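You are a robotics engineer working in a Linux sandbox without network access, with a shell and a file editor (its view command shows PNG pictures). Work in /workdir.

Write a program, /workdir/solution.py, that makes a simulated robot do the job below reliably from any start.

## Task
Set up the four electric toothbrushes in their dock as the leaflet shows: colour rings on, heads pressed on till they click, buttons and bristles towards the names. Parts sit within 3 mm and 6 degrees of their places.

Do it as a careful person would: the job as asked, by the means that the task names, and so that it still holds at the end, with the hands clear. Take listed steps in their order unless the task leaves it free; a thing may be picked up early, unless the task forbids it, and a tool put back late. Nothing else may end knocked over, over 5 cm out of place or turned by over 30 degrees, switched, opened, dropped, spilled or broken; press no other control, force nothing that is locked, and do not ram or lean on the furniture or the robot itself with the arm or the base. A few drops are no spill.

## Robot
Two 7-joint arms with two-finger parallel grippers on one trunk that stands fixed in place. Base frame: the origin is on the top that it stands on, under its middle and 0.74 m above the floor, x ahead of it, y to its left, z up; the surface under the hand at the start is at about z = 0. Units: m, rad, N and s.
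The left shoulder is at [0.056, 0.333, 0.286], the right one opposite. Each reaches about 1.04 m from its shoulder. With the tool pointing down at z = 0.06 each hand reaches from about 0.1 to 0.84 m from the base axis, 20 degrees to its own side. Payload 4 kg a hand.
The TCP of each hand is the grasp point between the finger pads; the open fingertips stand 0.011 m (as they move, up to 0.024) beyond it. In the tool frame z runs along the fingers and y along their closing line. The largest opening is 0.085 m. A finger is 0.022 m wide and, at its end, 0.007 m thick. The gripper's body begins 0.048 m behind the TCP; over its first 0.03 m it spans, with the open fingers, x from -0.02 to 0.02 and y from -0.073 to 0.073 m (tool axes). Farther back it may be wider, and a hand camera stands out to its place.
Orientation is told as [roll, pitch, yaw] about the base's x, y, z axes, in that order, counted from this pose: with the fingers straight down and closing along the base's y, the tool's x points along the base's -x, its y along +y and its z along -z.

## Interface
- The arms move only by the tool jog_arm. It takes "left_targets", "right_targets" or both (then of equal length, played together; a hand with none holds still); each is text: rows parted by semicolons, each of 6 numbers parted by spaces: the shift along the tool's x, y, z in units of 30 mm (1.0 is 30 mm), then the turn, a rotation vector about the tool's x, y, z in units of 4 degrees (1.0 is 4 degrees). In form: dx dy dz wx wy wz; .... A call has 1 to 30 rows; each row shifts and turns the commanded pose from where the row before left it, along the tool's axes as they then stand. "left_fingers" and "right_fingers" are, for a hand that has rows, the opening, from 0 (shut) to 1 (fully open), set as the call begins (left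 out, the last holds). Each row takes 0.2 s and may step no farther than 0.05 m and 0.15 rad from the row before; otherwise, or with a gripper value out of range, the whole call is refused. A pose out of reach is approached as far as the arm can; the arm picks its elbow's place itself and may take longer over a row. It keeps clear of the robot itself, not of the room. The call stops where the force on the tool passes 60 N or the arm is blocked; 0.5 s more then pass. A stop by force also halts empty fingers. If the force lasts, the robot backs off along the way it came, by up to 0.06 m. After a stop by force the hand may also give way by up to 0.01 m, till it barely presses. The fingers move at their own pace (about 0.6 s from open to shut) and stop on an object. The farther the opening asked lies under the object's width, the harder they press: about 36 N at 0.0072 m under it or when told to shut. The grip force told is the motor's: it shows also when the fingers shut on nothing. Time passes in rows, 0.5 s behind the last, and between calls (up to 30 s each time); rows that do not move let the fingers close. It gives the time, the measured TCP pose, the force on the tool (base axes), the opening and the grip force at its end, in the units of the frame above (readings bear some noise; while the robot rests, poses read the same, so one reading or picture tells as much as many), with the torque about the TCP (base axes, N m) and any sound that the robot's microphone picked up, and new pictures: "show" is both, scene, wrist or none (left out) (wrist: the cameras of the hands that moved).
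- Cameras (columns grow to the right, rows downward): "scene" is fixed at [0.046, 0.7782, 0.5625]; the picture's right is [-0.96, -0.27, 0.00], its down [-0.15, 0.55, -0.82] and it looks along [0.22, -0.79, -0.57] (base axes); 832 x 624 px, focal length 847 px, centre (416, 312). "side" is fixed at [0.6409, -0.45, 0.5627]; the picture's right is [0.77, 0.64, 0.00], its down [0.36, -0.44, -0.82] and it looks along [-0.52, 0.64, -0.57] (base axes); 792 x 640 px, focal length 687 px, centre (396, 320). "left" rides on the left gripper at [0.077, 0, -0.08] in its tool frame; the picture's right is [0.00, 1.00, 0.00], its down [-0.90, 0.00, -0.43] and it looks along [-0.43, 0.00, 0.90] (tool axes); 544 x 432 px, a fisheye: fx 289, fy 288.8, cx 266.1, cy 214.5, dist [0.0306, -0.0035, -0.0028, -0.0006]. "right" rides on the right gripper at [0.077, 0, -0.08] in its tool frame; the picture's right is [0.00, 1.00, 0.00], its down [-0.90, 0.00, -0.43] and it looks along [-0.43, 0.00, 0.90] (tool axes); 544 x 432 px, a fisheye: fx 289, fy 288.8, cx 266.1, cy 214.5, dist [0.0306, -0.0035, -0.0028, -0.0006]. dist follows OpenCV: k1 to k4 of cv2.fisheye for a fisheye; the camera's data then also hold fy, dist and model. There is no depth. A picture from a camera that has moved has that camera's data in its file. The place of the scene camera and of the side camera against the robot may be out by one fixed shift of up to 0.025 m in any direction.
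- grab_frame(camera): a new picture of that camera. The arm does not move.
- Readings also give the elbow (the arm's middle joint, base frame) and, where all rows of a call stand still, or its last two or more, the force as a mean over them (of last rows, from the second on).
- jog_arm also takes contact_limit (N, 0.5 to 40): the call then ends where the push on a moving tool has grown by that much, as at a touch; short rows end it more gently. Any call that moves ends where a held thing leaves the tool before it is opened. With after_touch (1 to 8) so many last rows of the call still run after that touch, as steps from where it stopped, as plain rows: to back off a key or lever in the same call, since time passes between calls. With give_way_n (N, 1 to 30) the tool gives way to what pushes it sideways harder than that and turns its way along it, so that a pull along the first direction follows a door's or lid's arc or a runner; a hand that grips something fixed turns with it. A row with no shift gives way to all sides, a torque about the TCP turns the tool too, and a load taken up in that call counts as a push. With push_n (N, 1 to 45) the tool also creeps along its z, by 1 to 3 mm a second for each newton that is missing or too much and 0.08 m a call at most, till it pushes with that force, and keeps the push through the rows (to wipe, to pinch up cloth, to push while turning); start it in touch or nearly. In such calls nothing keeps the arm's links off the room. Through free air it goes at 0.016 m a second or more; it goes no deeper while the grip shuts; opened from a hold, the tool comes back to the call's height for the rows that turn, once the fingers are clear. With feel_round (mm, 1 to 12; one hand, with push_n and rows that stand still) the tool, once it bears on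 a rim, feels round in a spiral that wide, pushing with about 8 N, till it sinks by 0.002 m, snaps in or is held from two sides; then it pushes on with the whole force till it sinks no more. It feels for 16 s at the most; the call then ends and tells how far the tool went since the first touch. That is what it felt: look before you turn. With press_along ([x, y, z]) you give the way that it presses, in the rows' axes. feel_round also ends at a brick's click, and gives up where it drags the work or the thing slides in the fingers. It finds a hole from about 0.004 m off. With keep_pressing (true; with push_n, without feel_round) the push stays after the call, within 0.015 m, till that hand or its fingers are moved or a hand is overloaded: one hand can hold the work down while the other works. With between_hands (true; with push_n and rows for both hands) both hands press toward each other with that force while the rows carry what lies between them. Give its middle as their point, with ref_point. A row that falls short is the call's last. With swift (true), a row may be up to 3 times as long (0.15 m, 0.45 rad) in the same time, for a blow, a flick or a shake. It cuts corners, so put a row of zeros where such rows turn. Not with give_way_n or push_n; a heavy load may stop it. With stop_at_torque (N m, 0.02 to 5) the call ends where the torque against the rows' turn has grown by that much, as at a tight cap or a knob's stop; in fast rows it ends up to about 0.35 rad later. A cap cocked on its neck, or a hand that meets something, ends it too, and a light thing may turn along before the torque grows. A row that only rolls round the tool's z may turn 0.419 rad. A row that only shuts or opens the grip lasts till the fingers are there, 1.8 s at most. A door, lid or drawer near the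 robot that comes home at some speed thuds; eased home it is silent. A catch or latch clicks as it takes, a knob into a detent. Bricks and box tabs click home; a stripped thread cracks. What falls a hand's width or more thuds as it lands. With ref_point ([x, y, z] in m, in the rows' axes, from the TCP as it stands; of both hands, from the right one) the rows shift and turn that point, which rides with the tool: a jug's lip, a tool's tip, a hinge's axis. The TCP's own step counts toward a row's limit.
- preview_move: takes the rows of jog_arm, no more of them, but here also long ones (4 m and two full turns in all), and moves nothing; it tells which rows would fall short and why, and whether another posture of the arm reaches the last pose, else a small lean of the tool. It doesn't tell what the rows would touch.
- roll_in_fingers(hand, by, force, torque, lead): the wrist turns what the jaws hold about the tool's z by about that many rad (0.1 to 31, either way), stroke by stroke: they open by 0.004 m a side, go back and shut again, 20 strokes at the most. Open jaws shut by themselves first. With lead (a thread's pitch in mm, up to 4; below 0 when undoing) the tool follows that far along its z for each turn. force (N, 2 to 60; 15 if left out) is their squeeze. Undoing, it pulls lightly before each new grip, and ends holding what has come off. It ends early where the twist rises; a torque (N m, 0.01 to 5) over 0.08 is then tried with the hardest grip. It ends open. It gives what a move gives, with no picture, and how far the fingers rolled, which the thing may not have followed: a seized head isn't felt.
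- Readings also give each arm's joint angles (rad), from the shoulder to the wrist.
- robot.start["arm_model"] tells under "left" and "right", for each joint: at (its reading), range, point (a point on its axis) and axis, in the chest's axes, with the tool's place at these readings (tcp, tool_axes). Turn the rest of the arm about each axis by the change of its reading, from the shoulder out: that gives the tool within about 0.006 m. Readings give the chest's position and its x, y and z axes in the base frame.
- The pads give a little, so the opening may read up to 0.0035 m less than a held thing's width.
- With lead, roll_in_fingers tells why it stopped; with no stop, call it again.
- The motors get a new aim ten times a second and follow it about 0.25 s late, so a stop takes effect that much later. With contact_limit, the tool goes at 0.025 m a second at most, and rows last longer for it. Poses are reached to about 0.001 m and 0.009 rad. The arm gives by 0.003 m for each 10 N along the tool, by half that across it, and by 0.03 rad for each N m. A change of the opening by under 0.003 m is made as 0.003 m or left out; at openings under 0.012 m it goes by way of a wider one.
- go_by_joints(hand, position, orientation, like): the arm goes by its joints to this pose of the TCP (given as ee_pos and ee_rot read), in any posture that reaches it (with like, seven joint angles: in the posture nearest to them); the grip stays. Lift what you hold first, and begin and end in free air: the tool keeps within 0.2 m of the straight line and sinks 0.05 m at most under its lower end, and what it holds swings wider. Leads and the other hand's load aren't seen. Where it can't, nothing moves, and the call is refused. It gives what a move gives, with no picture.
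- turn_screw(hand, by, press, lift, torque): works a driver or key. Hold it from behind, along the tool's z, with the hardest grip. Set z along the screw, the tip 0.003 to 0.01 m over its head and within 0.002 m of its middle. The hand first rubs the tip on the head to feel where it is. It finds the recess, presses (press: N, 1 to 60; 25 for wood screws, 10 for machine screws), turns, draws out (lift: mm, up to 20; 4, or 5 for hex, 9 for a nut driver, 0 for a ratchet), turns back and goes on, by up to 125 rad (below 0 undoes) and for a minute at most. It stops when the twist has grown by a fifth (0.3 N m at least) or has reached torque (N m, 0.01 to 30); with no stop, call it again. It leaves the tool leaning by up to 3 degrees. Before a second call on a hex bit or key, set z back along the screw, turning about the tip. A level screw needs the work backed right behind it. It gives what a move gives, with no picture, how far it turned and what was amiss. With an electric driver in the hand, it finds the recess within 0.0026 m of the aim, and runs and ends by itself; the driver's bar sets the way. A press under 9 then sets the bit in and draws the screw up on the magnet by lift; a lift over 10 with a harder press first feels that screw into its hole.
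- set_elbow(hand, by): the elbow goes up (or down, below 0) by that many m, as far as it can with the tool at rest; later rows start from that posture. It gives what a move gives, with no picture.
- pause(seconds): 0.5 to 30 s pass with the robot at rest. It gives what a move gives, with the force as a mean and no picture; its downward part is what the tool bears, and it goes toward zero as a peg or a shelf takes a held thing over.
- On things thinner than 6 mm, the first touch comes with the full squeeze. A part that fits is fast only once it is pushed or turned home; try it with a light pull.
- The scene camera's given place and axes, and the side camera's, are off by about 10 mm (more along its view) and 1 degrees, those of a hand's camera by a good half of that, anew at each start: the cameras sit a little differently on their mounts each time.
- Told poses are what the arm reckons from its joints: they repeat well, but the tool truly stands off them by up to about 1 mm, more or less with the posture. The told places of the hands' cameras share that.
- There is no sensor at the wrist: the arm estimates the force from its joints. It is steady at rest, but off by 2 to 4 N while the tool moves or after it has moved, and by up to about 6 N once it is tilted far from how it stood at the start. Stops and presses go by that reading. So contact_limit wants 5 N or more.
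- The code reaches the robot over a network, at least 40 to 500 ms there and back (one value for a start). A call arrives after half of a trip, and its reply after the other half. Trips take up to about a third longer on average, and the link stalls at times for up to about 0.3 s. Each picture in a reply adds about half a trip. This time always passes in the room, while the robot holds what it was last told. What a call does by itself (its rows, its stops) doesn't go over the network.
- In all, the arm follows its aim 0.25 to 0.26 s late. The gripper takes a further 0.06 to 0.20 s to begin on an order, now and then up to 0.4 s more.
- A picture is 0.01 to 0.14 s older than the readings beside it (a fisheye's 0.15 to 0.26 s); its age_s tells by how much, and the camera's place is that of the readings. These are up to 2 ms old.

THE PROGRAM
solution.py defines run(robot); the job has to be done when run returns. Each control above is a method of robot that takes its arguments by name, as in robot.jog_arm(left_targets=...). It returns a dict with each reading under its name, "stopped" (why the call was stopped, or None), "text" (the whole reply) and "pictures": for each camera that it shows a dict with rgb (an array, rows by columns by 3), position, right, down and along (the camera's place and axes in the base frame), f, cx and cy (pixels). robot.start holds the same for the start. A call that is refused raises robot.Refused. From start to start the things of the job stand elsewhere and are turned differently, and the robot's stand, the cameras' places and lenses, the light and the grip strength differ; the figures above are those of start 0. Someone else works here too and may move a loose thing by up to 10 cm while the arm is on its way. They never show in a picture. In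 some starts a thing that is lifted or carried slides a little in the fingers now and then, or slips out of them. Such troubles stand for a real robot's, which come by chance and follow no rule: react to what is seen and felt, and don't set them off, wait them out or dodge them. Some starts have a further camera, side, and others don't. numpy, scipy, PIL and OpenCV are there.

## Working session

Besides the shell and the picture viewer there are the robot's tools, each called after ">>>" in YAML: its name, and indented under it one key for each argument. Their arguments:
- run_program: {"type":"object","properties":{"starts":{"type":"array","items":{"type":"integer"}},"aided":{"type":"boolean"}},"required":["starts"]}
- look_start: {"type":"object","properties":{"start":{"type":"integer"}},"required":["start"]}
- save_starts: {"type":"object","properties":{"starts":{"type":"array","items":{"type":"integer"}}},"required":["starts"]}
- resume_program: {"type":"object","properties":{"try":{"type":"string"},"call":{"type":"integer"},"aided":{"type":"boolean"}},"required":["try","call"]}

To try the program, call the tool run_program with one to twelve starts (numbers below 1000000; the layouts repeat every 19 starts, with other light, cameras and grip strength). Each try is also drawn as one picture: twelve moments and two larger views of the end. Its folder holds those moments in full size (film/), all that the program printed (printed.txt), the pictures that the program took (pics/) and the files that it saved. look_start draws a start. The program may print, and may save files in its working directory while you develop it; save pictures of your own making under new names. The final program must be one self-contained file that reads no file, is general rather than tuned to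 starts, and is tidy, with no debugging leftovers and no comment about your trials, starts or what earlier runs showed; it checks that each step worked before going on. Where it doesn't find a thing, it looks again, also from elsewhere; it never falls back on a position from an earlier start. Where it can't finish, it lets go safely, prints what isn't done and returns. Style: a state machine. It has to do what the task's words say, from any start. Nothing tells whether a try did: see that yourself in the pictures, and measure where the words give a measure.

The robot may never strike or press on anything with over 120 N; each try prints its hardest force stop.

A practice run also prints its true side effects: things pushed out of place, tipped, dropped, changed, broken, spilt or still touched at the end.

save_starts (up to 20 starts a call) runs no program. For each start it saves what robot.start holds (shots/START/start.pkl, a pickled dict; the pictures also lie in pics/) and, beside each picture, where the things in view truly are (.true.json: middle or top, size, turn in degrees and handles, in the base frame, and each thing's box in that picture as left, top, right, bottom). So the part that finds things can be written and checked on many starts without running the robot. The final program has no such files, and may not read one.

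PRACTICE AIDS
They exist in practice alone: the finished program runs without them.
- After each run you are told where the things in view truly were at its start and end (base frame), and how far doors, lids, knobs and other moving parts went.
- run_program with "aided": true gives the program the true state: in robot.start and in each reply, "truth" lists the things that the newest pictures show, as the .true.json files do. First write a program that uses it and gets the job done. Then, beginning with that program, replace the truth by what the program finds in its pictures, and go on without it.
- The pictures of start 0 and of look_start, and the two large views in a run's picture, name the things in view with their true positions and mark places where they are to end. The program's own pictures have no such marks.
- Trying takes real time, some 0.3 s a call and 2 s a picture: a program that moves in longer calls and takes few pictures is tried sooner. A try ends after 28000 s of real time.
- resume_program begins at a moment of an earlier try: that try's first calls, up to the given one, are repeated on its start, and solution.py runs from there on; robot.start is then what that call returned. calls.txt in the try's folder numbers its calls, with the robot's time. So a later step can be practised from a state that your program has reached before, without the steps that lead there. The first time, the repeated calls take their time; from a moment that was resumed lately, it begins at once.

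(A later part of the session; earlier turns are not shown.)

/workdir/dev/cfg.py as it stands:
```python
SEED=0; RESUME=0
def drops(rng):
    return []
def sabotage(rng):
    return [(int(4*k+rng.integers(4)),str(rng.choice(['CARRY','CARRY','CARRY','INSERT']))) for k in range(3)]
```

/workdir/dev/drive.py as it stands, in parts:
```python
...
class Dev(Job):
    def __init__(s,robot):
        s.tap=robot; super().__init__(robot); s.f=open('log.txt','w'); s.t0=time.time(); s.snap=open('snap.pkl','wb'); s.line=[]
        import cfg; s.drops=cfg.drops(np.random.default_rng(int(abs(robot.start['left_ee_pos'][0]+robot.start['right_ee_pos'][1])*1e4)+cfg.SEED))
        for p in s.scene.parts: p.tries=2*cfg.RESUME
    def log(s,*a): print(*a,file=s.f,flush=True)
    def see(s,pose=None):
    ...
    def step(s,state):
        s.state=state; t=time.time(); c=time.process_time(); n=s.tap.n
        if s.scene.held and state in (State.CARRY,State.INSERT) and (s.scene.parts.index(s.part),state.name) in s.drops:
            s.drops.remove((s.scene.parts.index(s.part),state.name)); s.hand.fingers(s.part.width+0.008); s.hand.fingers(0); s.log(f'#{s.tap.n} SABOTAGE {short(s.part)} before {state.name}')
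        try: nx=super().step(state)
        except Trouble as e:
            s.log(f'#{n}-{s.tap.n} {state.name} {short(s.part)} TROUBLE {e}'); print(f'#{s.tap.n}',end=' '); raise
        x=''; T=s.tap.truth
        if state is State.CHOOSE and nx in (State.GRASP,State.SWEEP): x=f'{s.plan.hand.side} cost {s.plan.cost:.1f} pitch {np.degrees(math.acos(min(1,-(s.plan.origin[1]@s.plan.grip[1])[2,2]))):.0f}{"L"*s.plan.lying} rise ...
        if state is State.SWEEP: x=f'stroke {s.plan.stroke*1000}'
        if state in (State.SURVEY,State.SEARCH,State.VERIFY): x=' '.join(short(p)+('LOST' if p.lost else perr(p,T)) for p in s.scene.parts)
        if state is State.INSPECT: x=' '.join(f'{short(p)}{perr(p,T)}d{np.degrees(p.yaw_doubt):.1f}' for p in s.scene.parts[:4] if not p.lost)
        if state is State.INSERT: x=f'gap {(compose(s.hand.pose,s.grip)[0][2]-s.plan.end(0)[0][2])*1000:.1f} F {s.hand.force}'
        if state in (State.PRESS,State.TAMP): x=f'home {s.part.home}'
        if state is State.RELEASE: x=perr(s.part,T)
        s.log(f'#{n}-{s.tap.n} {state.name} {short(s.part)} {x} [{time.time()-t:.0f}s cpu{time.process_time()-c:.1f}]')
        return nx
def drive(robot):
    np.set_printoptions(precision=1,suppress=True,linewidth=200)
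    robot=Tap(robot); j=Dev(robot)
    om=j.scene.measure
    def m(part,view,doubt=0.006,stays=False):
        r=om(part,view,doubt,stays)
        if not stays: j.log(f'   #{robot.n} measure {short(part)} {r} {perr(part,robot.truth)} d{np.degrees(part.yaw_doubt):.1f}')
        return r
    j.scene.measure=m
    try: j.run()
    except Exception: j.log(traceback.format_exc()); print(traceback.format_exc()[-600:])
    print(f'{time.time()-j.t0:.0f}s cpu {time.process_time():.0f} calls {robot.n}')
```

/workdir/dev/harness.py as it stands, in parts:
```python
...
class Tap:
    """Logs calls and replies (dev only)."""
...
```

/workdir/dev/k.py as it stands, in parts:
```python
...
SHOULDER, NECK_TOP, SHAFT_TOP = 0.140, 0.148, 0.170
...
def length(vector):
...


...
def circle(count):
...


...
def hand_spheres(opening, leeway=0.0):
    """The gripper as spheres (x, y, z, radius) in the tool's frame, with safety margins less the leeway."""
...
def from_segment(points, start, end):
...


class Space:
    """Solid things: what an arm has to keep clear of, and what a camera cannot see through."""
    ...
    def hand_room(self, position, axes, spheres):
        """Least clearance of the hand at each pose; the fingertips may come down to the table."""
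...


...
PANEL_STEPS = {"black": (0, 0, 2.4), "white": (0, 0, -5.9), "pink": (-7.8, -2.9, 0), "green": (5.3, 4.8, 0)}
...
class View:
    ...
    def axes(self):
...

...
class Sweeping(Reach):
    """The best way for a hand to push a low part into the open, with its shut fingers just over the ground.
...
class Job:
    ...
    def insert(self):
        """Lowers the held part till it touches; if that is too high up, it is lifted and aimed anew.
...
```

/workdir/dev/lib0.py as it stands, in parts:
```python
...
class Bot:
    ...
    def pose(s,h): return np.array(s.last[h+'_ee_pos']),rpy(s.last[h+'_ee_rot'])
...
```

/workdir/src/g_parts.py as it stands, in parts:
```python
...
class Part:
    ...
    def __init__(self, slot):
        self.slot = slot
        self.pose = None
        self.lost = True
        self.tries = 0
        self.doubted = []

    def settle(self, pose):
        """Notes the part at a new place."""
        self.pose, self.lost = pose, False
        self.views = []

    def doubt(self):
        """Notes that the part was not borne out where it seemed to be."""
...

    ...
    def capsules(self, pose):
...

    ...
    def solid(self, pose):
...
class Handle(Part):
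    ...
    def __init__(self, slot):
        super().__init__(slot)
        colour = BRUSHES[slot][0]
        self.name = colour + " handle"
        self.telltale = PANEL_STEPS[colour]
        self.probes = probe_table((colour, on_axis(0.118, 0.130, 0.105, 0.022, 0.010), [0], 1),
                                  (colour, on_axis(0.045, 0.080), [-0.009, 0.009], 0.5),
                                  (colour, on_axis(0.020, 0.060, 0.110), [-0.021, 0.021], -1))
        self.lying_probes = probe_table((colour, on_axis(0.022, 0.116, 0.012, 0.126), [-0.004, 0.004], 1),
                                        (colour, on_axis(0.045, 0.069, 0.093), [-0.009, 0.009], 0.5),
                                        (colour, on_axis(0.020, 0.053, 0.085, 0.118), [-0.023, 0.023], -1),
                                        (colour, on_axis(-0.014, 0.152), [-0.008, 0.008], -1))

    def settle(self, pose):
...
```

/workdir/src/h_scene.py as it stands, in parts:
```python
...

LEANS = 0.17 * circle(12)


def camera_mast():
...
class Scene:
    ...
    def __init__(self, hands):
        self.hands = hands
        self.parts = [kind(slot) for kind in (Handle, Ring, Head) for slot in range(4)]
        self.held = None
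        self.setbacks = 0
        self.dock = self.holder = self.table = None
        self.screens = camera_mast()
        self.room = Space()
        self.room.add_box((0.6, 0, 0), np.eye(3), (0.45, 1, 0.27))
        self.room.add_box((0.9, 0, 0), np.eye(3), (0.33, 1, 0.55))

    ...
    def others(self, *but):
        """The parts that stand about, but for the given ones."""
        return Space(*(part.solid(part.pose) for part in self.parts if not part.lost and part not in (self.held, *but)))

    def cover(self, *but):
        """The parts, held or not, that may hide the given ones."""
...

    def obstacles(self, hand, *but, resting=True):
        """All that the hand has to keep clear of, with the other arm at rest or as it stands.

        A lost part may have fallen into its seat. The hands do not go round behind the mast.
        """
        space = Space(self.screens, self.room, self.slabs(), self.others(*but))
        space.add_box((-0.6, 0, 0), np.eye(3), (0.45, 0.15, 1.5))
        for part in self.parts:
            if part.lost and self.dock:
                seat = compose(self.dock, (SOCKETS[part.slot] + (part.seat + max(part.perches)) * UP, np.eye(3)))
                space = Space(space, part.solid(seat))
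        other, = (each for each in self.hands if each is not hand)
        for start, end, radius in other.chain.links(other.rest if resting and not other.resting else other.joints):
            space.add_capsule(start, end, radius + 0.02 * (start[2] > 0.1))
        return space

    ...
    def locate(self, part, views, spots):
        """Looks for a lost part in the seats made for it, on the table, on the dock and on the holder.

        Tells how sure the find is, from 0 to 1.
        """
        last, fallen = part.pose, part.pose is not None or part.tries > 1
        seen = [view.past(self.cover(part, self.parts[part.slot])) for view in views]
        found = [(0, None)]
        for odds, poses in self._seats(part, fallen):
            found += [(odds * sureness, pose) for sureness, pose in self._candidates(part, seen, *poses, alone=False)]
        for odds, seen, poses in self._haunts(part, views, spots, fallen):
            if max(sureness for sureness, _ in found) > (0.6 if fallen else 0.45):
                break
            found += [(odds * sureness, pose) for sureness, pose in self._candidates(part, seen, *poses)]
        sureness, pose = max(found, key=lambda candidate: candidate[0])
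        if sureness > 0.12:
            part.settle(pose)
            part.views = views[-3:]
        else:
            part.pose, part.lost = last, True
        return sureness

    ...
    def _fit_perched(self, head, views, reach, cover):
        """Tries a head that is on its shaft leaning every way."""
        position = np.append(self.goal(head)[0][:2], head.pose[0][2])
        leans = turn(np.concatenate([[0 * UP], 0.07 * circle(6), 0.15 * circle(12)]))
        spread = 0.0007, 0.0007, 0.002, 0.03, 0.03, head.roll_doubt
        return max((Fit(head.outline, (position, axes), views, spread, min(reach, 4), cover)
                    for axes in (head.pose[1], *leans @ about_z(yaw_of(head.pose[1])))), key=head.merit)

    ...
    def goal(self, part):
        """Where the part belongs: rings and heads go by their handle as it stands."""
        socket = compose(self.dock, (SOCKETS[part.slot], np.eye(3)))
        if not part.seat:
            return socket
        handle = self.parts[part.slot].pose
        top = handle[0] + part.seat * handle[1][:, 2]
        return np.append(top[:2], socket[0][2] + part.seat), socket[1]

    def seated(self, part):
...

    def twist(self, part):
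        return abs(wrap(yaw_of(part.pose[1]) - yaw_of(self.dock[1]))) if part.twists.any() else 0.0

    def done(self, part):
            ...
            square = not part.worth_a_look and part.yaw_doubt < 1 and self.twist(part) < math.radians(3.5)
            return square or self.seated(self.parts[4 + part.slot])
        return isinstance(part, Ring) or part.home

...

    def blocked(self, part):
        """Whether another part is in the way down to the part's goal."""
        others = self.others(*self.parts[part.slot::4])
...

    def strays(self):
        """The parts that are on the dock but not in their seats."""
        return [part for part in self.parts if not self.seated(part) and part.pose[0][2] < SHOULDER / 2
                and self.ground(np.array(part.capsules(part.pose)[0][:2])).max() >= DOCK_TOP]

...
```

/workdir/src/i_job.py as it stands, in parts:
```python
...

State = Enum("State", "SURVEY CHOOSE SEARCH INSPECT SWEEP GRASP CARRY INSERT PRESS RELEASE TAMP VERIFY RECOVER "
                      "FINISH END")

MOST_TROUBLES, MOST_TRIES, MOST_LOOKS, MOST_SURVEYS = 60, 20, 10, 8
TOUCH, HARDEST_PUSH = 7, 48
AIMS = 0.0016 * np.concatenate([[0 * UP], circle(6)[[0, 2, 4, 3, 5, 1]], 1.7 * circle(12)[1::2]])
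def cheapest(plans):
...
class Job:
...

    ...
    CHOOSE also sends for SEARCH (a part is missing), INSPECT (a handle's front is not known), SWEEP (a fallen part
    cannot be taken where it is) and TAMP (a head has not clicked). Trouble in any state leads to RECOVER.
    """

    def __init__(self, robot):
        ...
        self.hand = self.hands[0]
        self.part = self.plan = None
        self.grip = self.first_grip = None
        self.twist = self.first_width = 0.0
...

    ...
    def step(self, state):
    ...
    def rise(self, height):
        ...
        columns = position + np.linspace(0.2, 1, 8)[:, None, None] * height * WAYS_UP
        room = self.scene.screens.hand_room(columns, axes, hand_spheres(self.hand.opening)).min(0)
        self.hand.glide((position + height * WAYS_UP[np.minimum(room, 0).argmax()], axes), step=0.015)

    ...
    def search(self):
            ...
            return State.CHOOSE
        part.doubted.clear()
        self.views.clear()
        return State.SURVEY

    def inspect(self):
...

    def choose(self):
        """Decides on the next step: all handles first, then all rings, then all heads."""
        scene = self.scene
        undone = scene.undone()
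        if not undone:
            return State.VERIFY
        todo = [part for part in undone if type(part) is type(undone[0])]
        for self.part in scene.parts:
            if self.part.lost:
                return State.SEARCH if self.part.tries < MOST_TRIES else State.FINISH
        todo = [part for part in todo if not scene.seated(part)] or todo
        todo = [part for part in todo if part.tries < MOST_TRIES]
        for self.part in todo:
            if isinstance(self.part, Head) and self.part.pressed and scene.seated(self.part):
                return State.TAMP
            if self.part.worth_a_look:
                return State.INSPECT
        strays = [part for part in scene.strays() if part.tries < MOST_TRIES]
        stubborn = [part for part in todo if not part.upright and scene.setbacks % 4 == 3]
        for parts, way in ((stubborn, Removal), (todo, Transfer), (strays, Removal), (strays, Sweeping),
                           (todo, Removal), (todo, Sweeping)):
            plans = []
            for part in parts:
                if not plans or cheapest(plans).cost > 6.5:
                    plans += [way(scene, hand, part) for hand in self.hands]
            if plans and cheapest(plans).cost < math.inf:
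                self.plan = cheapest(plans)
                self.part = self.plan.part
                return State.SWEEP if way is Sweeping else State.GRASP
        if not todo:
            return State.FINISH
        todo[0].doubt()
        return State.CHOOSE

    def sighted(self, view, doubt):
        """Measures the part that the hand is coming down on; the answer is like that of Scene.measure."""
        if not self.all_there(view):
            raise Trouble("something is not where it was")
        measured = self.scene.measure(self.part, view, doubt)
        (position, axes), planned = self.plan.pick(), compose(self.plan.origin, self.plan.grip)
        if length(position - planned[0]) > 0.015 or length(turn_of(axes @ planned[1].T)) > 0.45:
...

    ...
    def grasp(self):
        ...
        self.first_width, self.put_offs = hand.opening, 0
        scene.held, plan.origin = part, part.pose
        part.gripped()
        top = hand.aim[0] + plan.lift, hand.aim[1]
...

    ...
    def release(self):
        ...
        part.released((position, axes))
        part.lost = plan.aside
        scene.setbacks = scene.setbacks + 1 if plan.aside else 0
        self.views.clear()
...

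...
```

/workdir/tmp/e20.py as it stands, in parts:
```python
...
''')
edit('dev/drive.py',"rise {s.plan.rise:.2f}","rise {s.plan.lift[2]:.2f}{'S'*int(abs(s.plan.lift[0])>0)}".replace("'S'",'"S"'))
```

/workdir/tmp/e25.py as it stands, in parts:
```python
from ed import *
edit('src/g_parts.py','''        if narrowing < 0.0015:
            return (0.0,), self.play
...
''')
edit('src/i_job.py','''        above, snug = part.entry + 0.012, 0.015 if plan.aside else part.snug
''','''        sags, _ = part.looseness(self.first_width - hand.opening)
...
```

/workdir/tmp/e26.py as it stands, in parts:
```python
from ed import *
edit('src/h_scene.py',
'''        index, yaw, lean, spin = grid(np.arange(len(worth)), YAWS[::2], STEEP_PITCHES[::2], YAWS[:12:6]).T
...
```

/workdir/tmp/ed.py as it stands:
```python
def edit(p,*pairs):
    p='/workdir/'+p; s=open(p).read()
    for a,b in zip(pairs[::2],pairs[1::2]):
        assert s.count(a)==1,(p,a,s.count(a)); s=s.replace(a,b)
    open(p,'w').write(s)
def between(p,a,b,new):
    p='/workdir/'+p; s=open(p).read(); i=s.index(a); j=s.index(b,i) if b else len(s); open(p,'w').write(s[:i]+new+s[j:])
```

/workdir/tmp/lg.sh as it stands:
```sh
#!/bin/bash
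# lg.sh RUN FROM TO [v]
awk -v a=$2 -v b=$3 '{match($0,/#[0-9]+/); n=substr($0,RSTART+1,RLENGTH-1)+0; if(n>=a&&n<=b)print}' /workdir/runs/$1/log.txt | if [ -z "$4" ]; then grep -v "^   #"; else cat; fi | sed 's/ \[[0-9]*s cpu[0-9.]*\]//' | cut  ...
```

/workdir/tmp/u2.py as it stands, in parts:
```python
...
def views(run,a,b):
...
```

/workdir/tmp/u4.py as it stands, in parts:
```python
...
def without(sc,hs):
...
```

```bash
cd /workdir/tmp; export OPENBLAS_NUM_THREADS=1; cat > e27.py <<'E'
from ed import *
edit('src/g_parts.py',
'''        self.lost = True
        self.tries = 0
''','''        self.lost, self.missed = True, False
        self.tries = 0
''',
'''        self.telltale = PANEL_STEPS[colour]
''','''        self.telltale = PANEL_STEPS[colour]
        self.moved_laden = False
''')
edit('src/h_scene.py',
'''        self.held = None
        self.setbacks = 0
''','''        self.held, self.ignored = None, []
        self.setbacks = 0
''',
'''        return Space(*(part.solid(part.pose) for part in self.parts if not part.lost and part not in (self.held, *but)))
''','''        return self.cover(self.held, *self.ignored, *but)
''',
'''    def obstacles(self, hand, *but, resting=True):
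''','''    def without(self, handles):
        """The scene as it would be with those handles gone."""
        scene = copy.copy(self)
        scene.ignored = [part for handle in handles for part in (handle, *self.riders(handle))]
        return scene

    def obstacles(self, hand, *but, resting=True):
''',
'''        A lost part may have fallen into its seat. The hands do not go round behind the mast.
''','''        A lost part that has not been searched for may have fallen into its seat. The hands do not go behind the mast.
''',
'''            if part.lost and self.dock:
''','''            if part.lost and not part.missed and self.dock and (not part.seat or self.seated(self.parts[part.slot])):
''',
'''            part.views = views[-3:]
''','''            part.views, part.missed = views[-3:], False
''',
'''        if not part.seat:
            return socket
        handle = self.parts[part.slot].pose
        top = handle[0] + part.seat * handle[1][:, 2]
''','''        if not part.seat:
            return socket
        handle = self.parts[part.slot].pose or socket
        top = handle[0] + part.seat * handle[1][:, 2]
''',
'''    def twist(self, part):
''','''    def riders(self, part):
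        """The parts that sit on a handle, wherever it is."""
        tops = [top for top in self.parts[part.slot + 4::4] if not (part.seat or top.lost)]
        return [top for top in tops if from_segment(top.pose[0], *part.capsules(part.pose)[-1][:2]) < 0.009]

    def twist(self, part):
''',
'''            return square or self.seated(self.parts[4 + part.slot])
''','''            return square or self.seated(self.parts[4 + part.slot]) and not part.moved_laden
''',
'''    def blocked(self, part):
''','''    def due(self):
        """The parts whose turn it is: all handles first, then all rings, then all heads.

        A part that has been tried too often is left out, and so is what would go on top of it.
        """
        undone = self.undone()
        left = [top for part in undone if part.tries >= MOST_TRIES for top in self.parts[self.parts.index(part)::4]]
        open_ = [part for part in undone if part not in left]
        return [part for part in open_ if type(part) is type(open_[0])]

    def blocked(self, part):
''',
'''        return [part for part in self.parts if not self.seated(part) and part.pose[0][2] < SHOULDER / 2
''','''        return [part for part in self.parts if not (part.lost or self.seated(part)) and part.pose[0][2] < SHOULDER / 2
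''',
'''LEANS = 0.17 * circle(12)
''','''LEANS = 0.17 * circle(12)
MOST_TRIES = 20
''',
'''        position = np.append(self.goal(head)[0][:2], head.pose[0][2])
''','''        position = np.append(self.goal(head)[0][:2], head.pose[0][2])
''')
edit('src/i_job.py',
'''MOST_TROUBLES, MOST_TRIES, MOST_LOOKS, MOST_SURVEYS = 60, 20, 10, 8
''','''MOST_TROUBLES, MOST_LOOKS, MOST_SURVEYS = 60, 10, 14
''',
'''    cannot be taken where it is) and TAMP (a head has not clicked). Trouble in any state leads to RECOVER.
''','''    cannot be taken where it is), CLEAR (handles keep the hands from a part) and TAMP (a head has not clicked).
    Trouble in any state leads to RECOVER.
''',
'''State = Enum("State", "SURVEY CHOOSE SEARCH INSPECT SWEEP GRASP CARRY INSERT PRESS RELEASE TAMP VERIFY RECOVER "
                      "FINISH END")
''','''State = Enum("State", "SURVEY CHOOSE SEARCH INSPECT CLEAR SWEEP GRASP CARRY INSERT PRESS RELEASE TAMP VERIFY "
                      "RECOVER FINISH END")
''',
'''        self.part = self.plan = None
''','''        self.part = self.plan = self.trapped = None
''',
'''        self.views = []
        self.surveys''','''        self.views, self.riders = [], []
        self.surveys''',
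'''        room = self.scene.screens.hand_room(columns, axes, hand_spheres(self.hand.opening)).min(0)
''','''        for space in (self.scene.screens, Space(self.scene.screens, self.scene.others(self.part))):
            room = space.hand_room(columns, axes, hand_spheres(self.hand.opening)).min(0)
            if room[0] > 0:
                break
''',
'''        part.doubted.clear()
        self.views.clear()
        return State.SURVEY
''','''        part.missed, part.tries = True, part.tries + 4
        part.doubted.clear()
        self.views.clear()
        return State.SURVEY
''',
'''        scene.held, plan.origin = part, part.pose
''','''        self.riders = scene.riders(part)
        for rider in self.riders:
            rider.lost = part.moved_laden = True
        scene.held, plan.origin = part, part.pose
''',
'''        part.lost = plan.aside
        scene.setbacks''','''        for rider in self.riders:
            rider.settle((position + rider.seat * axes[:, 2], axes))
        for each in (part, *self.riders):
            each.lost = plan.aside
        if part is self.trapped:
            self.trapped = None
        scene.setbacks''')
between('src/i_job.py','    def choose(self):','    def sighted(self','''    def choose(self):
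        """Decides on the next step. A part that a search has not turned up is left till its turn has come."""
        scene = self.scene
        if self.trapped not in scene.undone() or self.trapped.tries >= MOST_TRIES:
            self.trapped = None
        due = [self.trapped] if self.trapped else scene.due()
        if not due:
            return State.FINISH if scene.undone() else State.VERIFY
        todo = [part for part in due if not part.lost]
        for self.part in scene.parts:
            if self.part.lost and (not self.part.missed or self.part in due and not todo):
                return State.SEARCH
        todo = [part for part in todo if not scene.seated(part)] or todo
        for self.part in todo:
            if isinstance(self.part, Head) and self.part.pressed and scene.seated(self.part):
                return State.TAMP
            if self.part.worth_a_look:
                return State.INSPECT
        strays = [part for part in scene.strays() if part.tries < MOST_TRIES]
        stubborn = [part for part in todo if self.trapped or not part.upright and scene.setbacks % 4 == 3]
        for parts, way in ((stubborn, Removal), ([] if self.trapped else todo, Transfer), (strays, Removal),
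                           (strays, Sweeping), (todo, Removal), (todo, Sweeping)):
            if self.adopt(parts, way):
                return State.SWEEP if way is Sweeping else State.GRASP
        self.part = next((part for part in strays if scene.blocks(part)), todo[0])
        return State.CLEAR

    def adopt(self, parts, way):
        """Takes up a good plan of that kind for one of the parts; tells whether there is any."""
        plans = []
        for part in parts:
            if not plans or cheapest(plans).cost > 6.5:
                plans += [way(self.scene, hand, part) for hand in self.hands]
        if not plans or math.isinf(cheapest(plans).cost):
            return False
        self.plan = cheapest(plans)
        self.part = self.plan.part
        return True

    def clear(self):
        """Sets aside the nearest handle, if handles are all that keeps the hands from a part that was found twice.

        The part is then fetched out before the handles go back.
        """
        scene, part = self.scene, self.part
        handles = [each for each in scene.parts[:4] if each is not part and not each.lost and each.upright]
        handles = [handle for handle in handles if length((handle.middle - part.middle)[:2]) < 0.2]
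        found_twice = any(length(place - part.middle) < 0.015 for place in part.doubted)
        plans = (way(scene.without(handles), hand, part) for way in (Removal, Sweeping) for hand in self.hands)
        if found_twice and any(plan.cost < math.inf for plan in plans):
            for handle in sorted(handles, key=lambda handle: length(handle.middle - part.middle)):
                if self.adopt([handle], Removal):
                    self.trapped = part
                    return State.GRASP
        part.doubt()
        return State.CHOOSE

''')
E
python e27.py; grep -n "blocks(" ../src/*.py
```

```text
../src/i_job.py:268:        self.part = next((part for part in strays if scene.blocks(part)), todo[0])
```

```bash
cd /workdir/tmp; export OPENBLAS_NUM_THREADS=1; cat > e28.py <<'E'
from ed import *
edit('src/i_job.py',
'''        for parts, way in ((stubborn, Removal), ([] if self.trapped else todo, Transfer), (strays, Removal),
                           (strays, Sweeping), (todo, Removal), (todo, Sweeping)):
''','''        ready = [part for part in todo if self.trapped or not scene.blocked(part)]
        for parts, way in ((stubborn, Removal), ([] if self.trapped else todo, Transfer), (strays, Removal),
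                           (strays, Sweeping), (ready, Removal), (ready, Sweeping)):
''',
'''        self.part = next((part for part in strays if scene.blocks(part)), todo[0])
''','''        self.part = (ready + strays + todo)[0]
''')
edit('dev/drive.py',"if state is State.CHOOSE and nx in","if state in (State.CHOOSE,State.CLEAR) and nx in")
E
python e28.py; cd ..; cat src/*.py > dev/k.py; awk 'length>120' dev/k.py; cp dev/stub.py solution.py; sed -i 's/RESUME=0/RESUME=1/' dev/cfg.py; cat tmp/sum.sh; awk '$1>=205 && $1<=232 {printf "%s:%s:%s ", $1,$2,substr($4,1,1)}' runs/034_start130/calls.txt; echo; awk '$1>=232 && $1<=300 {printf "%s:%s:%s ", $1,$2,substr($4,1,1)}' runs/034_start130/calls.txt
```

```text
#!/bin/bash
# sum.sh RUN FROM TO : compact log
/workdir/tmp/lg.sh $1 ${2:-0} ${3:-9999} | W=400 awk '{ if ($2=="SEARCH" && $4!="TROUBLE") {o=$1" "$2" "$3; for(i=4;i<=NF;i++) if (index($i,$3)==1 || index($i,"LOST")) o=o" "$i; print o} else if ($2=="SURVEY"||$2=="INSPECT"||$2=="VERIFY") printf "%s %s %s; ",$1,$2,$3; else if ($2=="CHOOSE") {if (NF>3) printf "%s %s %s c%s p%s %s; ",$1,$3,$4,$6,$8,($12=="True"?"ASIDE":"")} else if ($4=="TROUBLE") print substr($0,1,90); else if ($2=="SWEEP") print; else if ($2=="RELEASE") print "REL",$4; else if ($2=="INSERT") printf "gap %s; ",$5; else if ($2=="PRESS"||$2=="TAMP") printf "%s %s; ",$2,$5}'
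205:478.6:p 206:480.2:j 207:481.6:j 208:486.0:j 209:487.1:j 210:488.1:j 211:489.8:j 212:498.0:g 213:498.8:j 214:499.8:j 215:500.1:p 216:502.5:j 217:503.5:j 218:505.3:j 219:506.3:j 220:507.3:j 221:508.3:j 222:509.7:j 223:512.1:j 224:514.9:g 225:515.9:j 226:516.3:p 227:517.9:j 228:519.0:j 229:523.3:j 230:524.2:j 231:525.2:j 232:527.0:j 
232:527.0:j 233:530.9:g 234:531.7:j 235:532.7:j 236:533.0:p 237:535.4:j 238:536.3:j 239:538.1:j 240:539.1:j 241:540.1:j 242:541.3:j 243:542.7:j 244:545.1:j 245:547.7:g 246:548.7:j 247:549.2:p 248:550.8:j 249:552.0:j 250:556.4:j 251:557.4:j 252:558.4:j 253:560.1:j 254:563.6:g 255:565.0:j 256:566.0:j 257:571.1:g 258:572.1:j 259:576.8:g 260:577.8:j 261:583.8:g 262:584.8:j 263:592.5:g 264:593.5:j 265:601.0:g 266:605.0:g 267:610.3:g 268:612.1:g 269:615.3:g 270:617.4:g 271:618.3:j 272:632.7:g 273:635.5:g 274:639.7:g 275:640.7:j 276:651.1:g 277:652.1:j 278:660.6:g 279:663.1:g 280:664.1:j 281:671.7:g 282:674.6:g 283:675.6:j 284:686.8:g 285:687.8:j 286:697.8:g 287:700.8:g 288:703.0:g 289:704.0:j 290:714.6:g 291:715.6:j 292:729.2:g 293:730.2:j 294:743.1:g 295:744.0:j 296:757.0:g 297:758.1:j 298:773.6:g 299:774.6:j 300:788.5:g 
```

>>> resume_program:
  try: "034_start127"
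  call: 240
  aided: true

```text
start 127: the program ran to its end; ended at 1289 s after 340 calls; force stops 0; side effects: none; picture: runs/035_start127/film.png
truly, at the start (base frame, m): toothbrush dock middle [0.221, 0.035, 0.017], turned 91.0 degrees; black toothbrush handle middle [0.064, 0.175, 0.085], turned -100.0 degrees; red brush ring middle [0.291, -0.185, 0.004], turned -151.0 degrees; white toothbrush handle middle [0.203, 0.226, 0.085], turned -111.0 degrees; purple brush ring middle [0.135, 0.02, 0.004], turned 147.0 degrees; pink toothbrush handle middle [0.08, 0.227, 0.085], turned -46.0 degrees; yellow brush ring middle [0.202, -0.183, 0.004], turned -136.0 degrees; green toothbrush handle middle [0.193, 0.287, 0.085], turned -125.0 degrees; blue brush ring middle [0.328, 0.031, 0.004], turned -119.0 degrees; fresh brush head middle [0.089, -0.076, 0.05], turned -99.0 degrees; fresh brush head middle [0.083, -0.115, 0.05], turned -99.0 degrees; fresh brush head middle [0.077, -0.155, 0.05], turned -99.0 degrees; fresh brush head middle [0.071, -0.194, 0.05], turned -99.0 degrees; leaflet middle [0.502, 0.087, 0.133], turned -98.0 degrees; snake plant middle [0.545, -0.49, 0.25], turned -90.0 degrees
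truly, at the end (base frame, m): toothbrush dock middle [0.221, 0.035, 0.017], turned 91.0 degrees; black toothbrush handle middle [0.214, -0.056, 0.105], turned 92.0 degrees; red brush ring middle [0.214, -0.056, 0.164], turned -164.0 degrees; white toothbrush handle middle [0.213, 0.005, 0.105], turned 91.0 degrees; purple brush ring middle [0.213, 0.004, 0.164], turned 103.0 degrees; pink toothbrush handle middle [0.212, 0.064, 0.105], turned 90.0 degrees; yellow brush ring middle [0.212, 0.064, 0.164], turned -58.0 degrees; green toothbrush handle middle [0.212, 0.125, 0.105], turned 92.0 degrees; blue brush ring middle [0.212, 0.124, 0.164], turned -99.0 degrees; fresh brush head middle [0.216, -0.056, 0.207], turned 90.0 degrees; fresh brush head middle [0.215, 0.005, 0.206], turned 91.0 degrees; fresh brush head middle [0.214, 0.064, 0.206], turned 92.0 degrees; fresh brush head middle [0.214, 0.125, 0.207], turned 90.0 degrees
#221 Trouble in CARRY: stopped (left hand): the held thing left the tool; the commanded pose is now the measured one
#241 Trouble in CARRY: the head of the green brush cannot be put down as it is held
All four toothbrushes are set up.
1019s cpu 302 calls 340
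```

```bash
cd /workdir/tmp; W=170 ./sum.sh 035_start127 0 400 | cut -c1-330
```

```text
#0-25 SURVEY -; #25-27 INSPECT Ha0; #27-27 Ri0 left c1.2 p8 ; gap 2.8; REL (-0,-0,-0)
#52-52 Ri3 right c2.5 p8 ; gap 1.9; REL (-1,-1,-0)
#76-76 Ri1 right c11.2 p25 ; #76-85 SWEEP Ri1 stroke [-1.1 58.   0. ]
#85-88 SEARCH Ri1 Ri1(0,-1,-0)
#88-88 Ri1 right c6.9 p30 ; gap 2.3; REL (1,-1,-0)
#110-110 He0 left c3.1 p0 ; gap 12.8; PRESS True; REL (-0,1,-1,1°)
#145-145 He1 left c2.2 p0 ; gap 12.5; PRESS True; REL (-0,1,-0,-0°)
#178-178 He2 left c2.2 p0 ; gap 6.4; PRESS True; REL (-1,1,-0,-0°)
#207-207 He3 left c4.2 p60 ASIDE; #219-221 CARRY He3 TROUBLE stopped (left hand): the held thing left the tool; the commande
#224-229 SEARCH He3
#229-229 He3 left c7.6 p23L ASIDE; #241-241 CARRY He3 TROUBLE the head of the green brush cannot be put down as it is held
gap -5.0; REL (1,1,6,0°,tilt93/94)
#253-256 SEARCH He3
#256-256 He3 left c1.0 p2L ASIDE; gap -0.8; REL (1,0,-0,-178°,tilt93/91)
#277-280 SEARCH He3
#280-280 He3 left c4.6 p42L ASIDE; gap -0.4; REL (2,-1,1,-1°)
#304-307 SEARCH He3
#307-307 He3 left c1.2 p15 ; gap 6.2; PRESS True; REL (-1,-1,-1,1°)
#335-338 VERIFY He3; 
```

View /workdir/runs/035_start127/film.png

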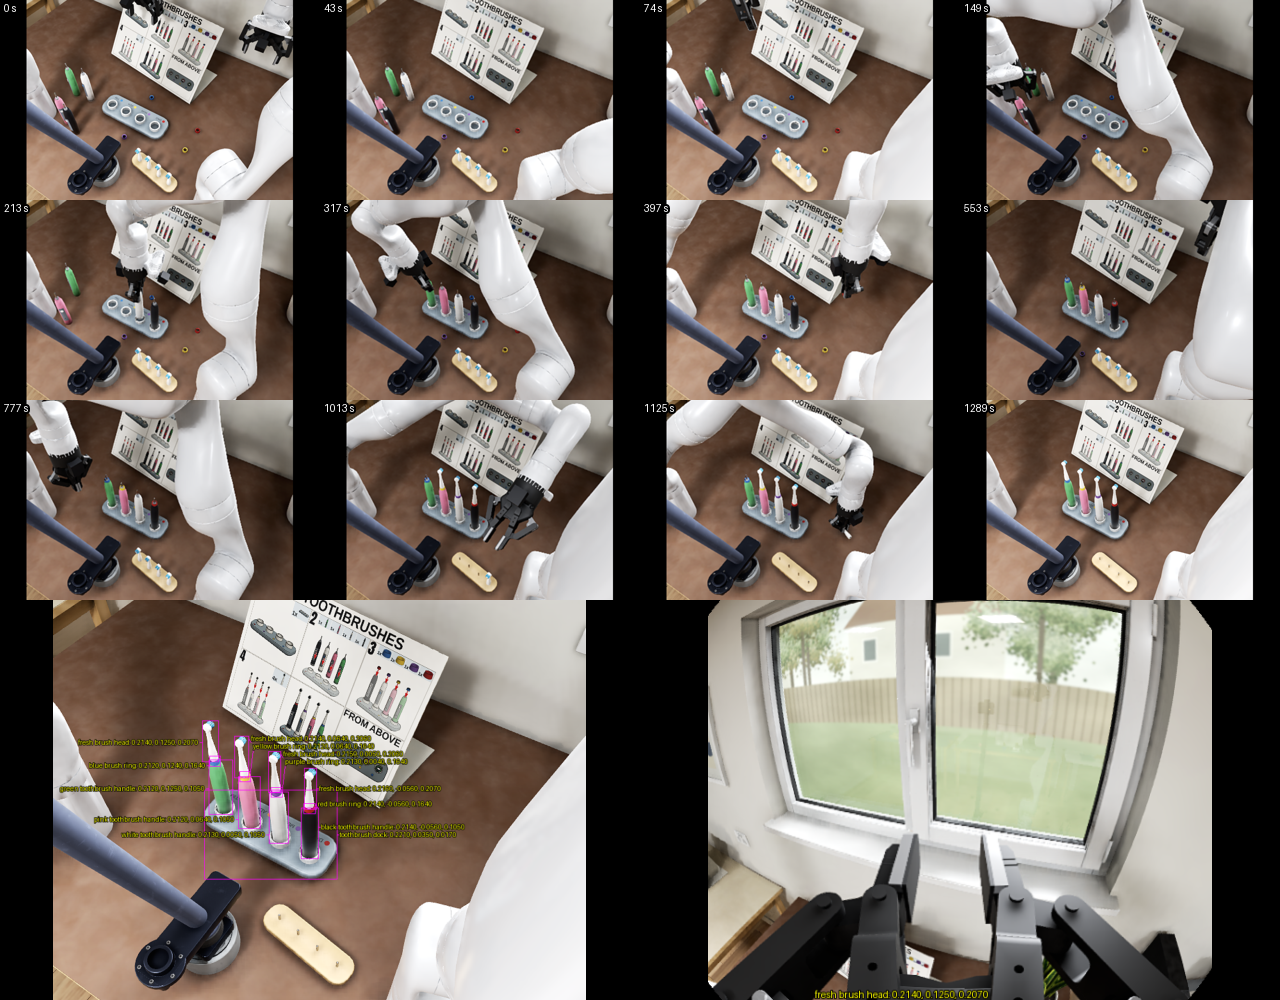

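```bash
cd /workdir; python - <<'E'
import sys; sys.path.insert(0,'tmp')
from ed import *
edit('dev/drive.py',"        s.state=state; t=time.time();","        import cfg\n        if state is State.CHOOSE and cfg.STOP and s.scene.dock and all(isinstance(p,Head) for p in s.scene.undone()): return State.FINISH\n        s.state=state; t=time.time();",
"    robot=Tap(robot); j=Dev(robot)\n","    robot=Tap(robot); j=Dev(robot)\n    import cfg\n    if cfg.NOSWEEP:\n        def no(s,*a): s.cost=math.inf\n        Sweeping.__init__=no\n")
E
sed -i '1s/.*/SEED=0; RESUME=1; STOP=1; NOSWEEP=0/' dev/cfg.py; cat dev/cfg.py | head -2
```

```text
SEED=0; RESUME=1; STOP=1; NOSWEEP=0
def drops(rng):
```

>>> resume_program:
  try: "034_start130"
  call: 260
  aided: true

```text
start 130: the program ran to its end; ended at 945 s after 131 calls; force stops 0; side effects: none; picture: runs/036_start130/film.png
truly, at the start (base frame, m): toothbrush dock middle [0.18, 0.026, 0.017], turned -89.0 degrees; black toothbrush handle middle [0.217, 0.387, 0.085], turned -59.0 degrees; red brush ring middle [0.028, -0.102, 0.004], turned -79.0 degrees; white toothbrush handle middle [0.276, 0.266, 0.085], turned -115.0 degrees; purple brush ring middle [0.182, -0.208, 0.004], turned 132.0 degrees; pink toothbrush handle middle [0.14, 0.277, 0.085], turned -33.0 degrees; yellow brush ring middle [0.315, 0.183, 0.004], turned -157.0 degrees; green toothbrush handle middle [0.424, 0.338, 0.085], turned -94.0 degrees; blue brush ring middle [0.262, -0.228, 0.004], turned -16.0 degrees; fresh brush head middle [0.277, -0.05, 0.05], turned -86.0 degrees; fresh brush head middle [0.28, -0.09, 0.05], turned -86.0 degrees; fresh brush head middle [0.283, -0.129, 0.05], turned -86.0 degrees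; fresh brush head middle [0.286, -0.169, 0.05], turned -86.0 degrees; leaflet middle [0.519, 0.058, 0.133], turned -107.0 degrees; brush head holder middle [0.284, -0.109, 0.014], turned -86.0 degrees
truly, at the end (base frame, m): toothbrush dock middle [0.18, 0.026, 0.017], turned -89.0 degrees; black toothbrush handle middle [0.186, 0.117, 0.105], turned -88.0 degrees; red brush ring middle [0.186, 0.117, 0.164], turned -136.0 degrees; white toothbrush handle middle [0.188, 0.057, 0.105], turned -88.0 degrees; purple brush ring middle [0.188, 0.057, 0.164], turned 102.0 degrees; pink toothbrush handle middle [0.189, -0.004, 0.105], turned -89.0 degrees; yellow brush ring middle [0.189, -0.004, 0.164], turned 175.0 degrees; green toothbrush handle middle [0.191, -0.063, 0.105], turned -88.0 degrees; blue brush ring middle [0.19, -0.063, 0.164], turned 60.0 degrees; fresh brush head middle [0.277, -0.05, 0.05], turned -86.0 degrees; fresh brush head middle [0.28, -0.09, 0.05], turned -86.0 degrees; fresh brush head middle [0.283, -0.129, 0.05], turned -86.0 degrees; fresh brush head middle [0.286, -0.169, 0.05], turned -86.0 degrees
Not done: head of the black brush, head of the white brush, head of the pink brush, head of the green brush
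565s cpu 292 calls 131
```

```bash
cd /workdir/tmp; W=170 ./sum.sh 036_start130 0 400 | cut -c1-250; sed -i '1s/.*/SEED=0; RESUME=1; STOP=1; NOSWEEP=1/' ../dev/cfg.py
```

```text
#0-23 SURVEY -; #23-25 INSPECT Ha0; #25-27 INSPECT Ha0; #27-27 Ri2 left c1.6 p8 ; gap 0.6; REL (-0,-1,-0)
#48-48 Ri3 left c1.3 p9 ; gap 1.3; REL (1,-0,-0)
#69-69 Ri0 left c14.8 p18 ; #69-78 SWEEP Ri0 stroke [-0.5 33.   0. ]
#78-81 SEARCH Ri0 Ri0(1,1,-0)
#81-81 Ri0 left c14.2 p23 ; #81-90 SWEEP Ri0 stroke [  0.9 -58.    0. ]
#90-95 SEARCH Ri0 Ri0(0,2,-0)
#95-95 Ri0 left c9.1 p16 ; #95-104 SWEEP Ri0 stroke [-21.4 -85.3   0. ]
#104-108 SEARCH Ri0 Ri0(-0,-1,0)
#108-108 Ri0 left c1.6 p15 ; gap -0.3; REL (-0,-1,-0)
```

>>> resume_program:
  try: "034_start130"
  call: 260
  aided: true

```text
start 130: the program ran to its end; ended at 1154 s after 219 calls; force stops 0; side effects: none; picture: runs/037_start130/film.png
truly, at the start (base frame, m): toothbrush dock middle [0.18, 0.026, 0.017], turned -89.0 degrees; black toothbrush handle middle [0.217, 0.387, 0.085], turned -59.0 degrees; red brush ring middle [0.028, -0.102, 0.004], turned -79.0 degrees; white toothbrush handle middle [0.276, 0.266, 0.085], turned -115.0 degrees; purple brush ring middle [0.182, -0.208, 0.004], turned 132.0 degrees; pink toothbrush handle middle [0.14, 0.277, 0.085], turned -33.0 degrees; yellow brush ring middle [0.315, 0.183, 0.004], turned -157.0 degrees; green toothbrush handle middle [0.424, 0.338, 0.085], turned -94.0 degrees; blue brush ring middle [0.262, -0.228, 0.004], turned -16.0 degrees; fresh brush head middle [0.277, -0.05, 0.05], turned -86.0 degrees; fresh brush head middle [0.28, -0.09, 0.05], turned -86.0 degrees; fresh brush head middle [0.283, -0.129, 0.05], turned -86.0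 degrees; fresh brush head middle [0.286, -0.169, 0.05], turned -86.0 degrees; leaflet middle [0.519, 0.058, 0.133], turned -107.0 degrees; brush head holder middle [0.284, -0.109, 0.014], turned -86.0 degrees
truly, at the end (base frame, m): toothbrush dock middle [0.18, 0.026, 0.017], turned -89.0 degrees; black toothbrush handle middle [0.186, 0.117, 0.105], turned -89.0 degrees; red brush ring middle [0.185, 0.117, 0.164], turned -167.0 degrees; white toothbrush handle middle [0.187, 0.057, 0.105], turned -89.0 degrees; purple brush ring middle [0.187, 0.057, 0.164], turned 101.0 degrees; pink toothbrush handle middle [0.188, -0.003, 0.105], turned -90.0 degrees; yellow brush ring middle [0.187, -0.003, 0.164], turned 159.0 degrees; green toothbrush handle middle [0.19, -0.063, 0.105], turned -91.0 degrees; blue brush ring middle [0.189, -0.063, 0.164], turned 11.0 degrees; fresh brush head middle [0.277, -0.05, 0.05], turned -86.0 degrees; fresh brush head middle [0.28, -0.09, 0.05], turned -86.0 degrees; fresh brush head middle [0.283, -0.129, 0.05], turned -86.0 degrees; fresh brush head middle [0.286, -0.169, 0.05], turned -86.0 degrees
truly, parts that move: ninth socket switch turns from -7 (shut) to 7 (open) degrees: -7 at the start, -7 to -7 on the way, -7 at the end
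Not done: head of the black brush, head of the white brush, head of the pink brush, head of the green brush
867s cpu 340 calls 219
```

```bash
cd /workdir/tmp; W=170 ./sum.sh 037_start130 0 400 | cut -c1-250; grep -n "CLEAR\|CHOOSE" ../runs/037_start130/log.txt | cut -c1-110 | awk '{print $1,$2,$3,$(NF)}' | tr '\n' ';'
```

```text
#0-23 SURVEY -; #23-25 INSPECT Ha0; #25-27 INSPECT Ha0; #27-27 Ri3 left c1.4 p9 ; gap 1.8; REL (-1,-1,-0)
#48-71 SEARCH Ri0 Ri0(-0,-0,-0)
gap 1.6; REL (2,-1,0,1°)
#92-95 SEARCH Ha2 Ha2(-1,-0,-0,76°) Ri2LOST
#95-97 SEARCH Ri2 Ri2(0,-1,0)
gap -0.5; REL (0,0,0,-0°)
#118-121 SEARCH Ha3 Ha3(1,-0,0,60°) Ri3LOST
#121-123 SEARCH Ri3 Ri3(0,0,0)
#123-123 Ri0 left c2.6 p15 ASIDE; gap 0.8; REL (0,1,0)
#144-147 SEARCH Ri0 Ri0(-2,0,0)
#147-149 INSPECT Ha2; #149-151 INSPECT Ha2; #151-151 Ha2 left c1.7 p0 ; gap 1.1; REL (-0,-1,-0,0°)
#172-172 Ha3 left c1.6 p0 ; gap 0.6; REL (-1,-1,-0,2°)
#193-196 INSPECT Ha2; #196-196 Ri0 left c1.1 p15 ; gap 0.1; REL (0,0,-0)
2:#23-23 CHOOSE Ha0 cpu0.0];4:#25-25 CHOOSE Ha0 cpu0.0];6:#27-27 CHOOSE Ri3 cpu1.6];17:#48-48 CHOOSE Ri0 cpu1.2];18:#48-48 CLEAR Ri0 cpu0.0];19:#48-48 CHOOSE Ri0 cpu0.0];21:#71-71 CHOOSE Ri0 cpu1.2];22:#71-71 CLEAR Ha2 cpu0.8];33:#92-92 CHOOSE Ha2 cpu0.0];35:#95-95 CHOOSE Ri2 cpu0.0];37:#97-97 CHOOSE Ri0 cpu1.2];38:#97-97 CLEAR Ha3 cpu1.6];49:#118-118 CHOOSE Ha3 cpu0.0];51:#121-121 CHOOSE Ri3 cpu0.0];53:#123-123 CHOOSE Ri0 cpu0.6];64:#144-144 CHOOSE Ri0 cpu0.0];66:#147-147 CHOOSE Ha2 cpu0.0];68:#149-149 CHOOSE Ha2 cpu0.0];70:#151-151 CHOOSE Ha2 cpu1.7];81:#172-172 CHOOSE Ha3 cpu2.0];92:#193-193 CHOOSE Ha2 cpu0.0];94:#196-196 CHOOSE Ri0 cpu1.6];
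```

View /workdir/runs/037_start130/film.png

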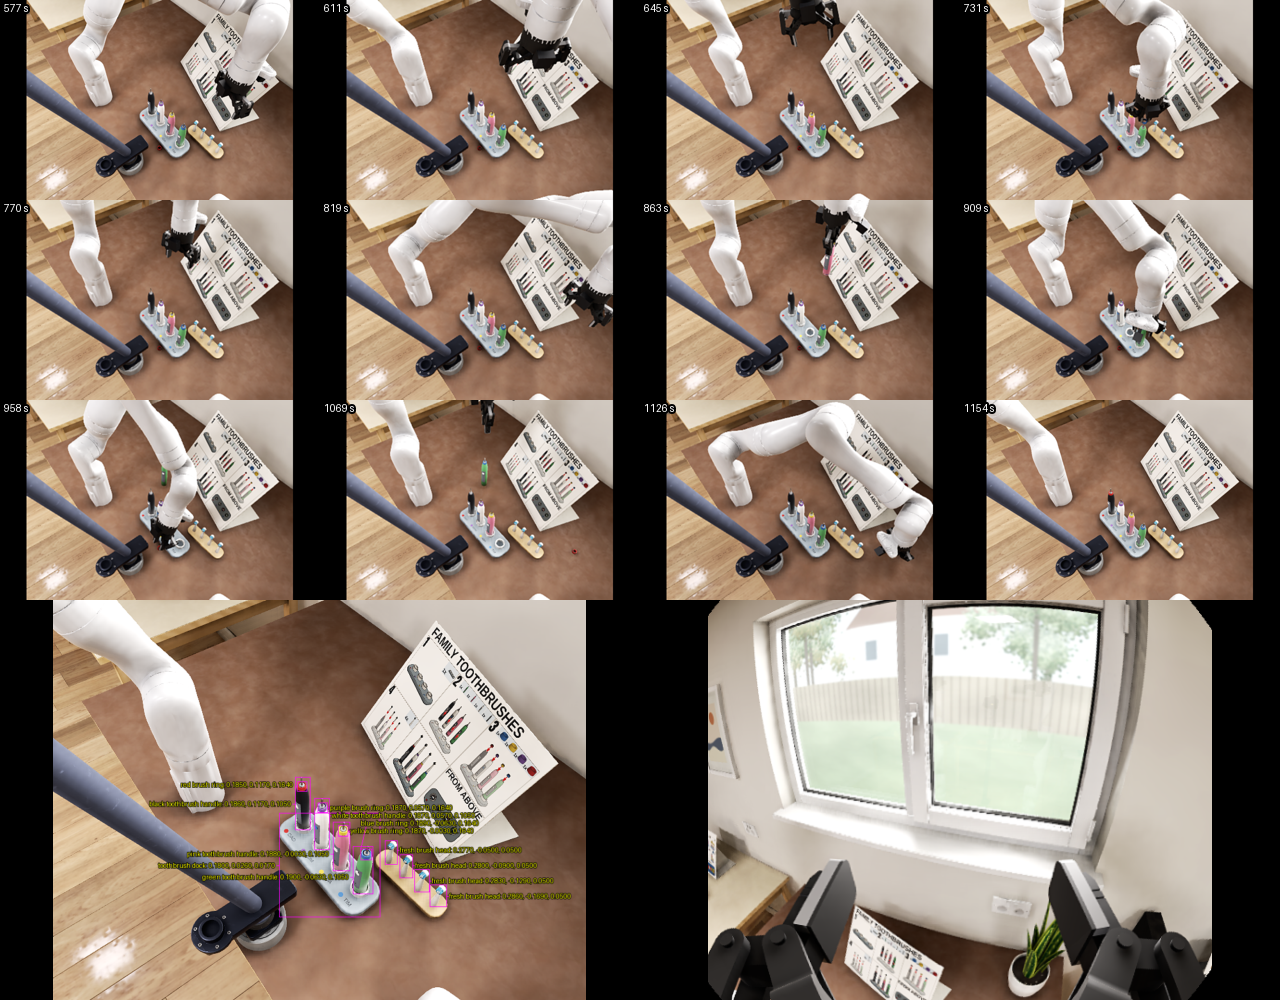

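```bash
cd /workdir; ls; wc -l src/*.py; head -3 dev/cfg.py; cat dev/stub.py; ls -d runs/* 2>/dev/null | tail -5
```

```text
dev
pics
runs
shots
solution.py
src
src_bak1
src_bak2
src_bak3
src_bak4
src_bak5
src_bak6
src_bak7
start0
tmp
   135 src/a_head.py
   274 src/b_kin.py
   136 src/c_hand.py
   134 src/d_view.py
   243 src/e_fit.py
   110 src/f_find.py
   318 src/g_parts.py
   634 src/h_scene.py
   538 src/i_job.py
  2522 total
SEED=0; RESUME=1; STOP=1; NOSWEEP=1
def drops(rng):
    return []
import sys
sys.path.insert(0,'/workdir/dev')
from drive import drive
def run(robot): drive(robot)
runs/034_start131
runs/034_start132
runs/035_start127
runs/036_start130
runs/037_start130
```

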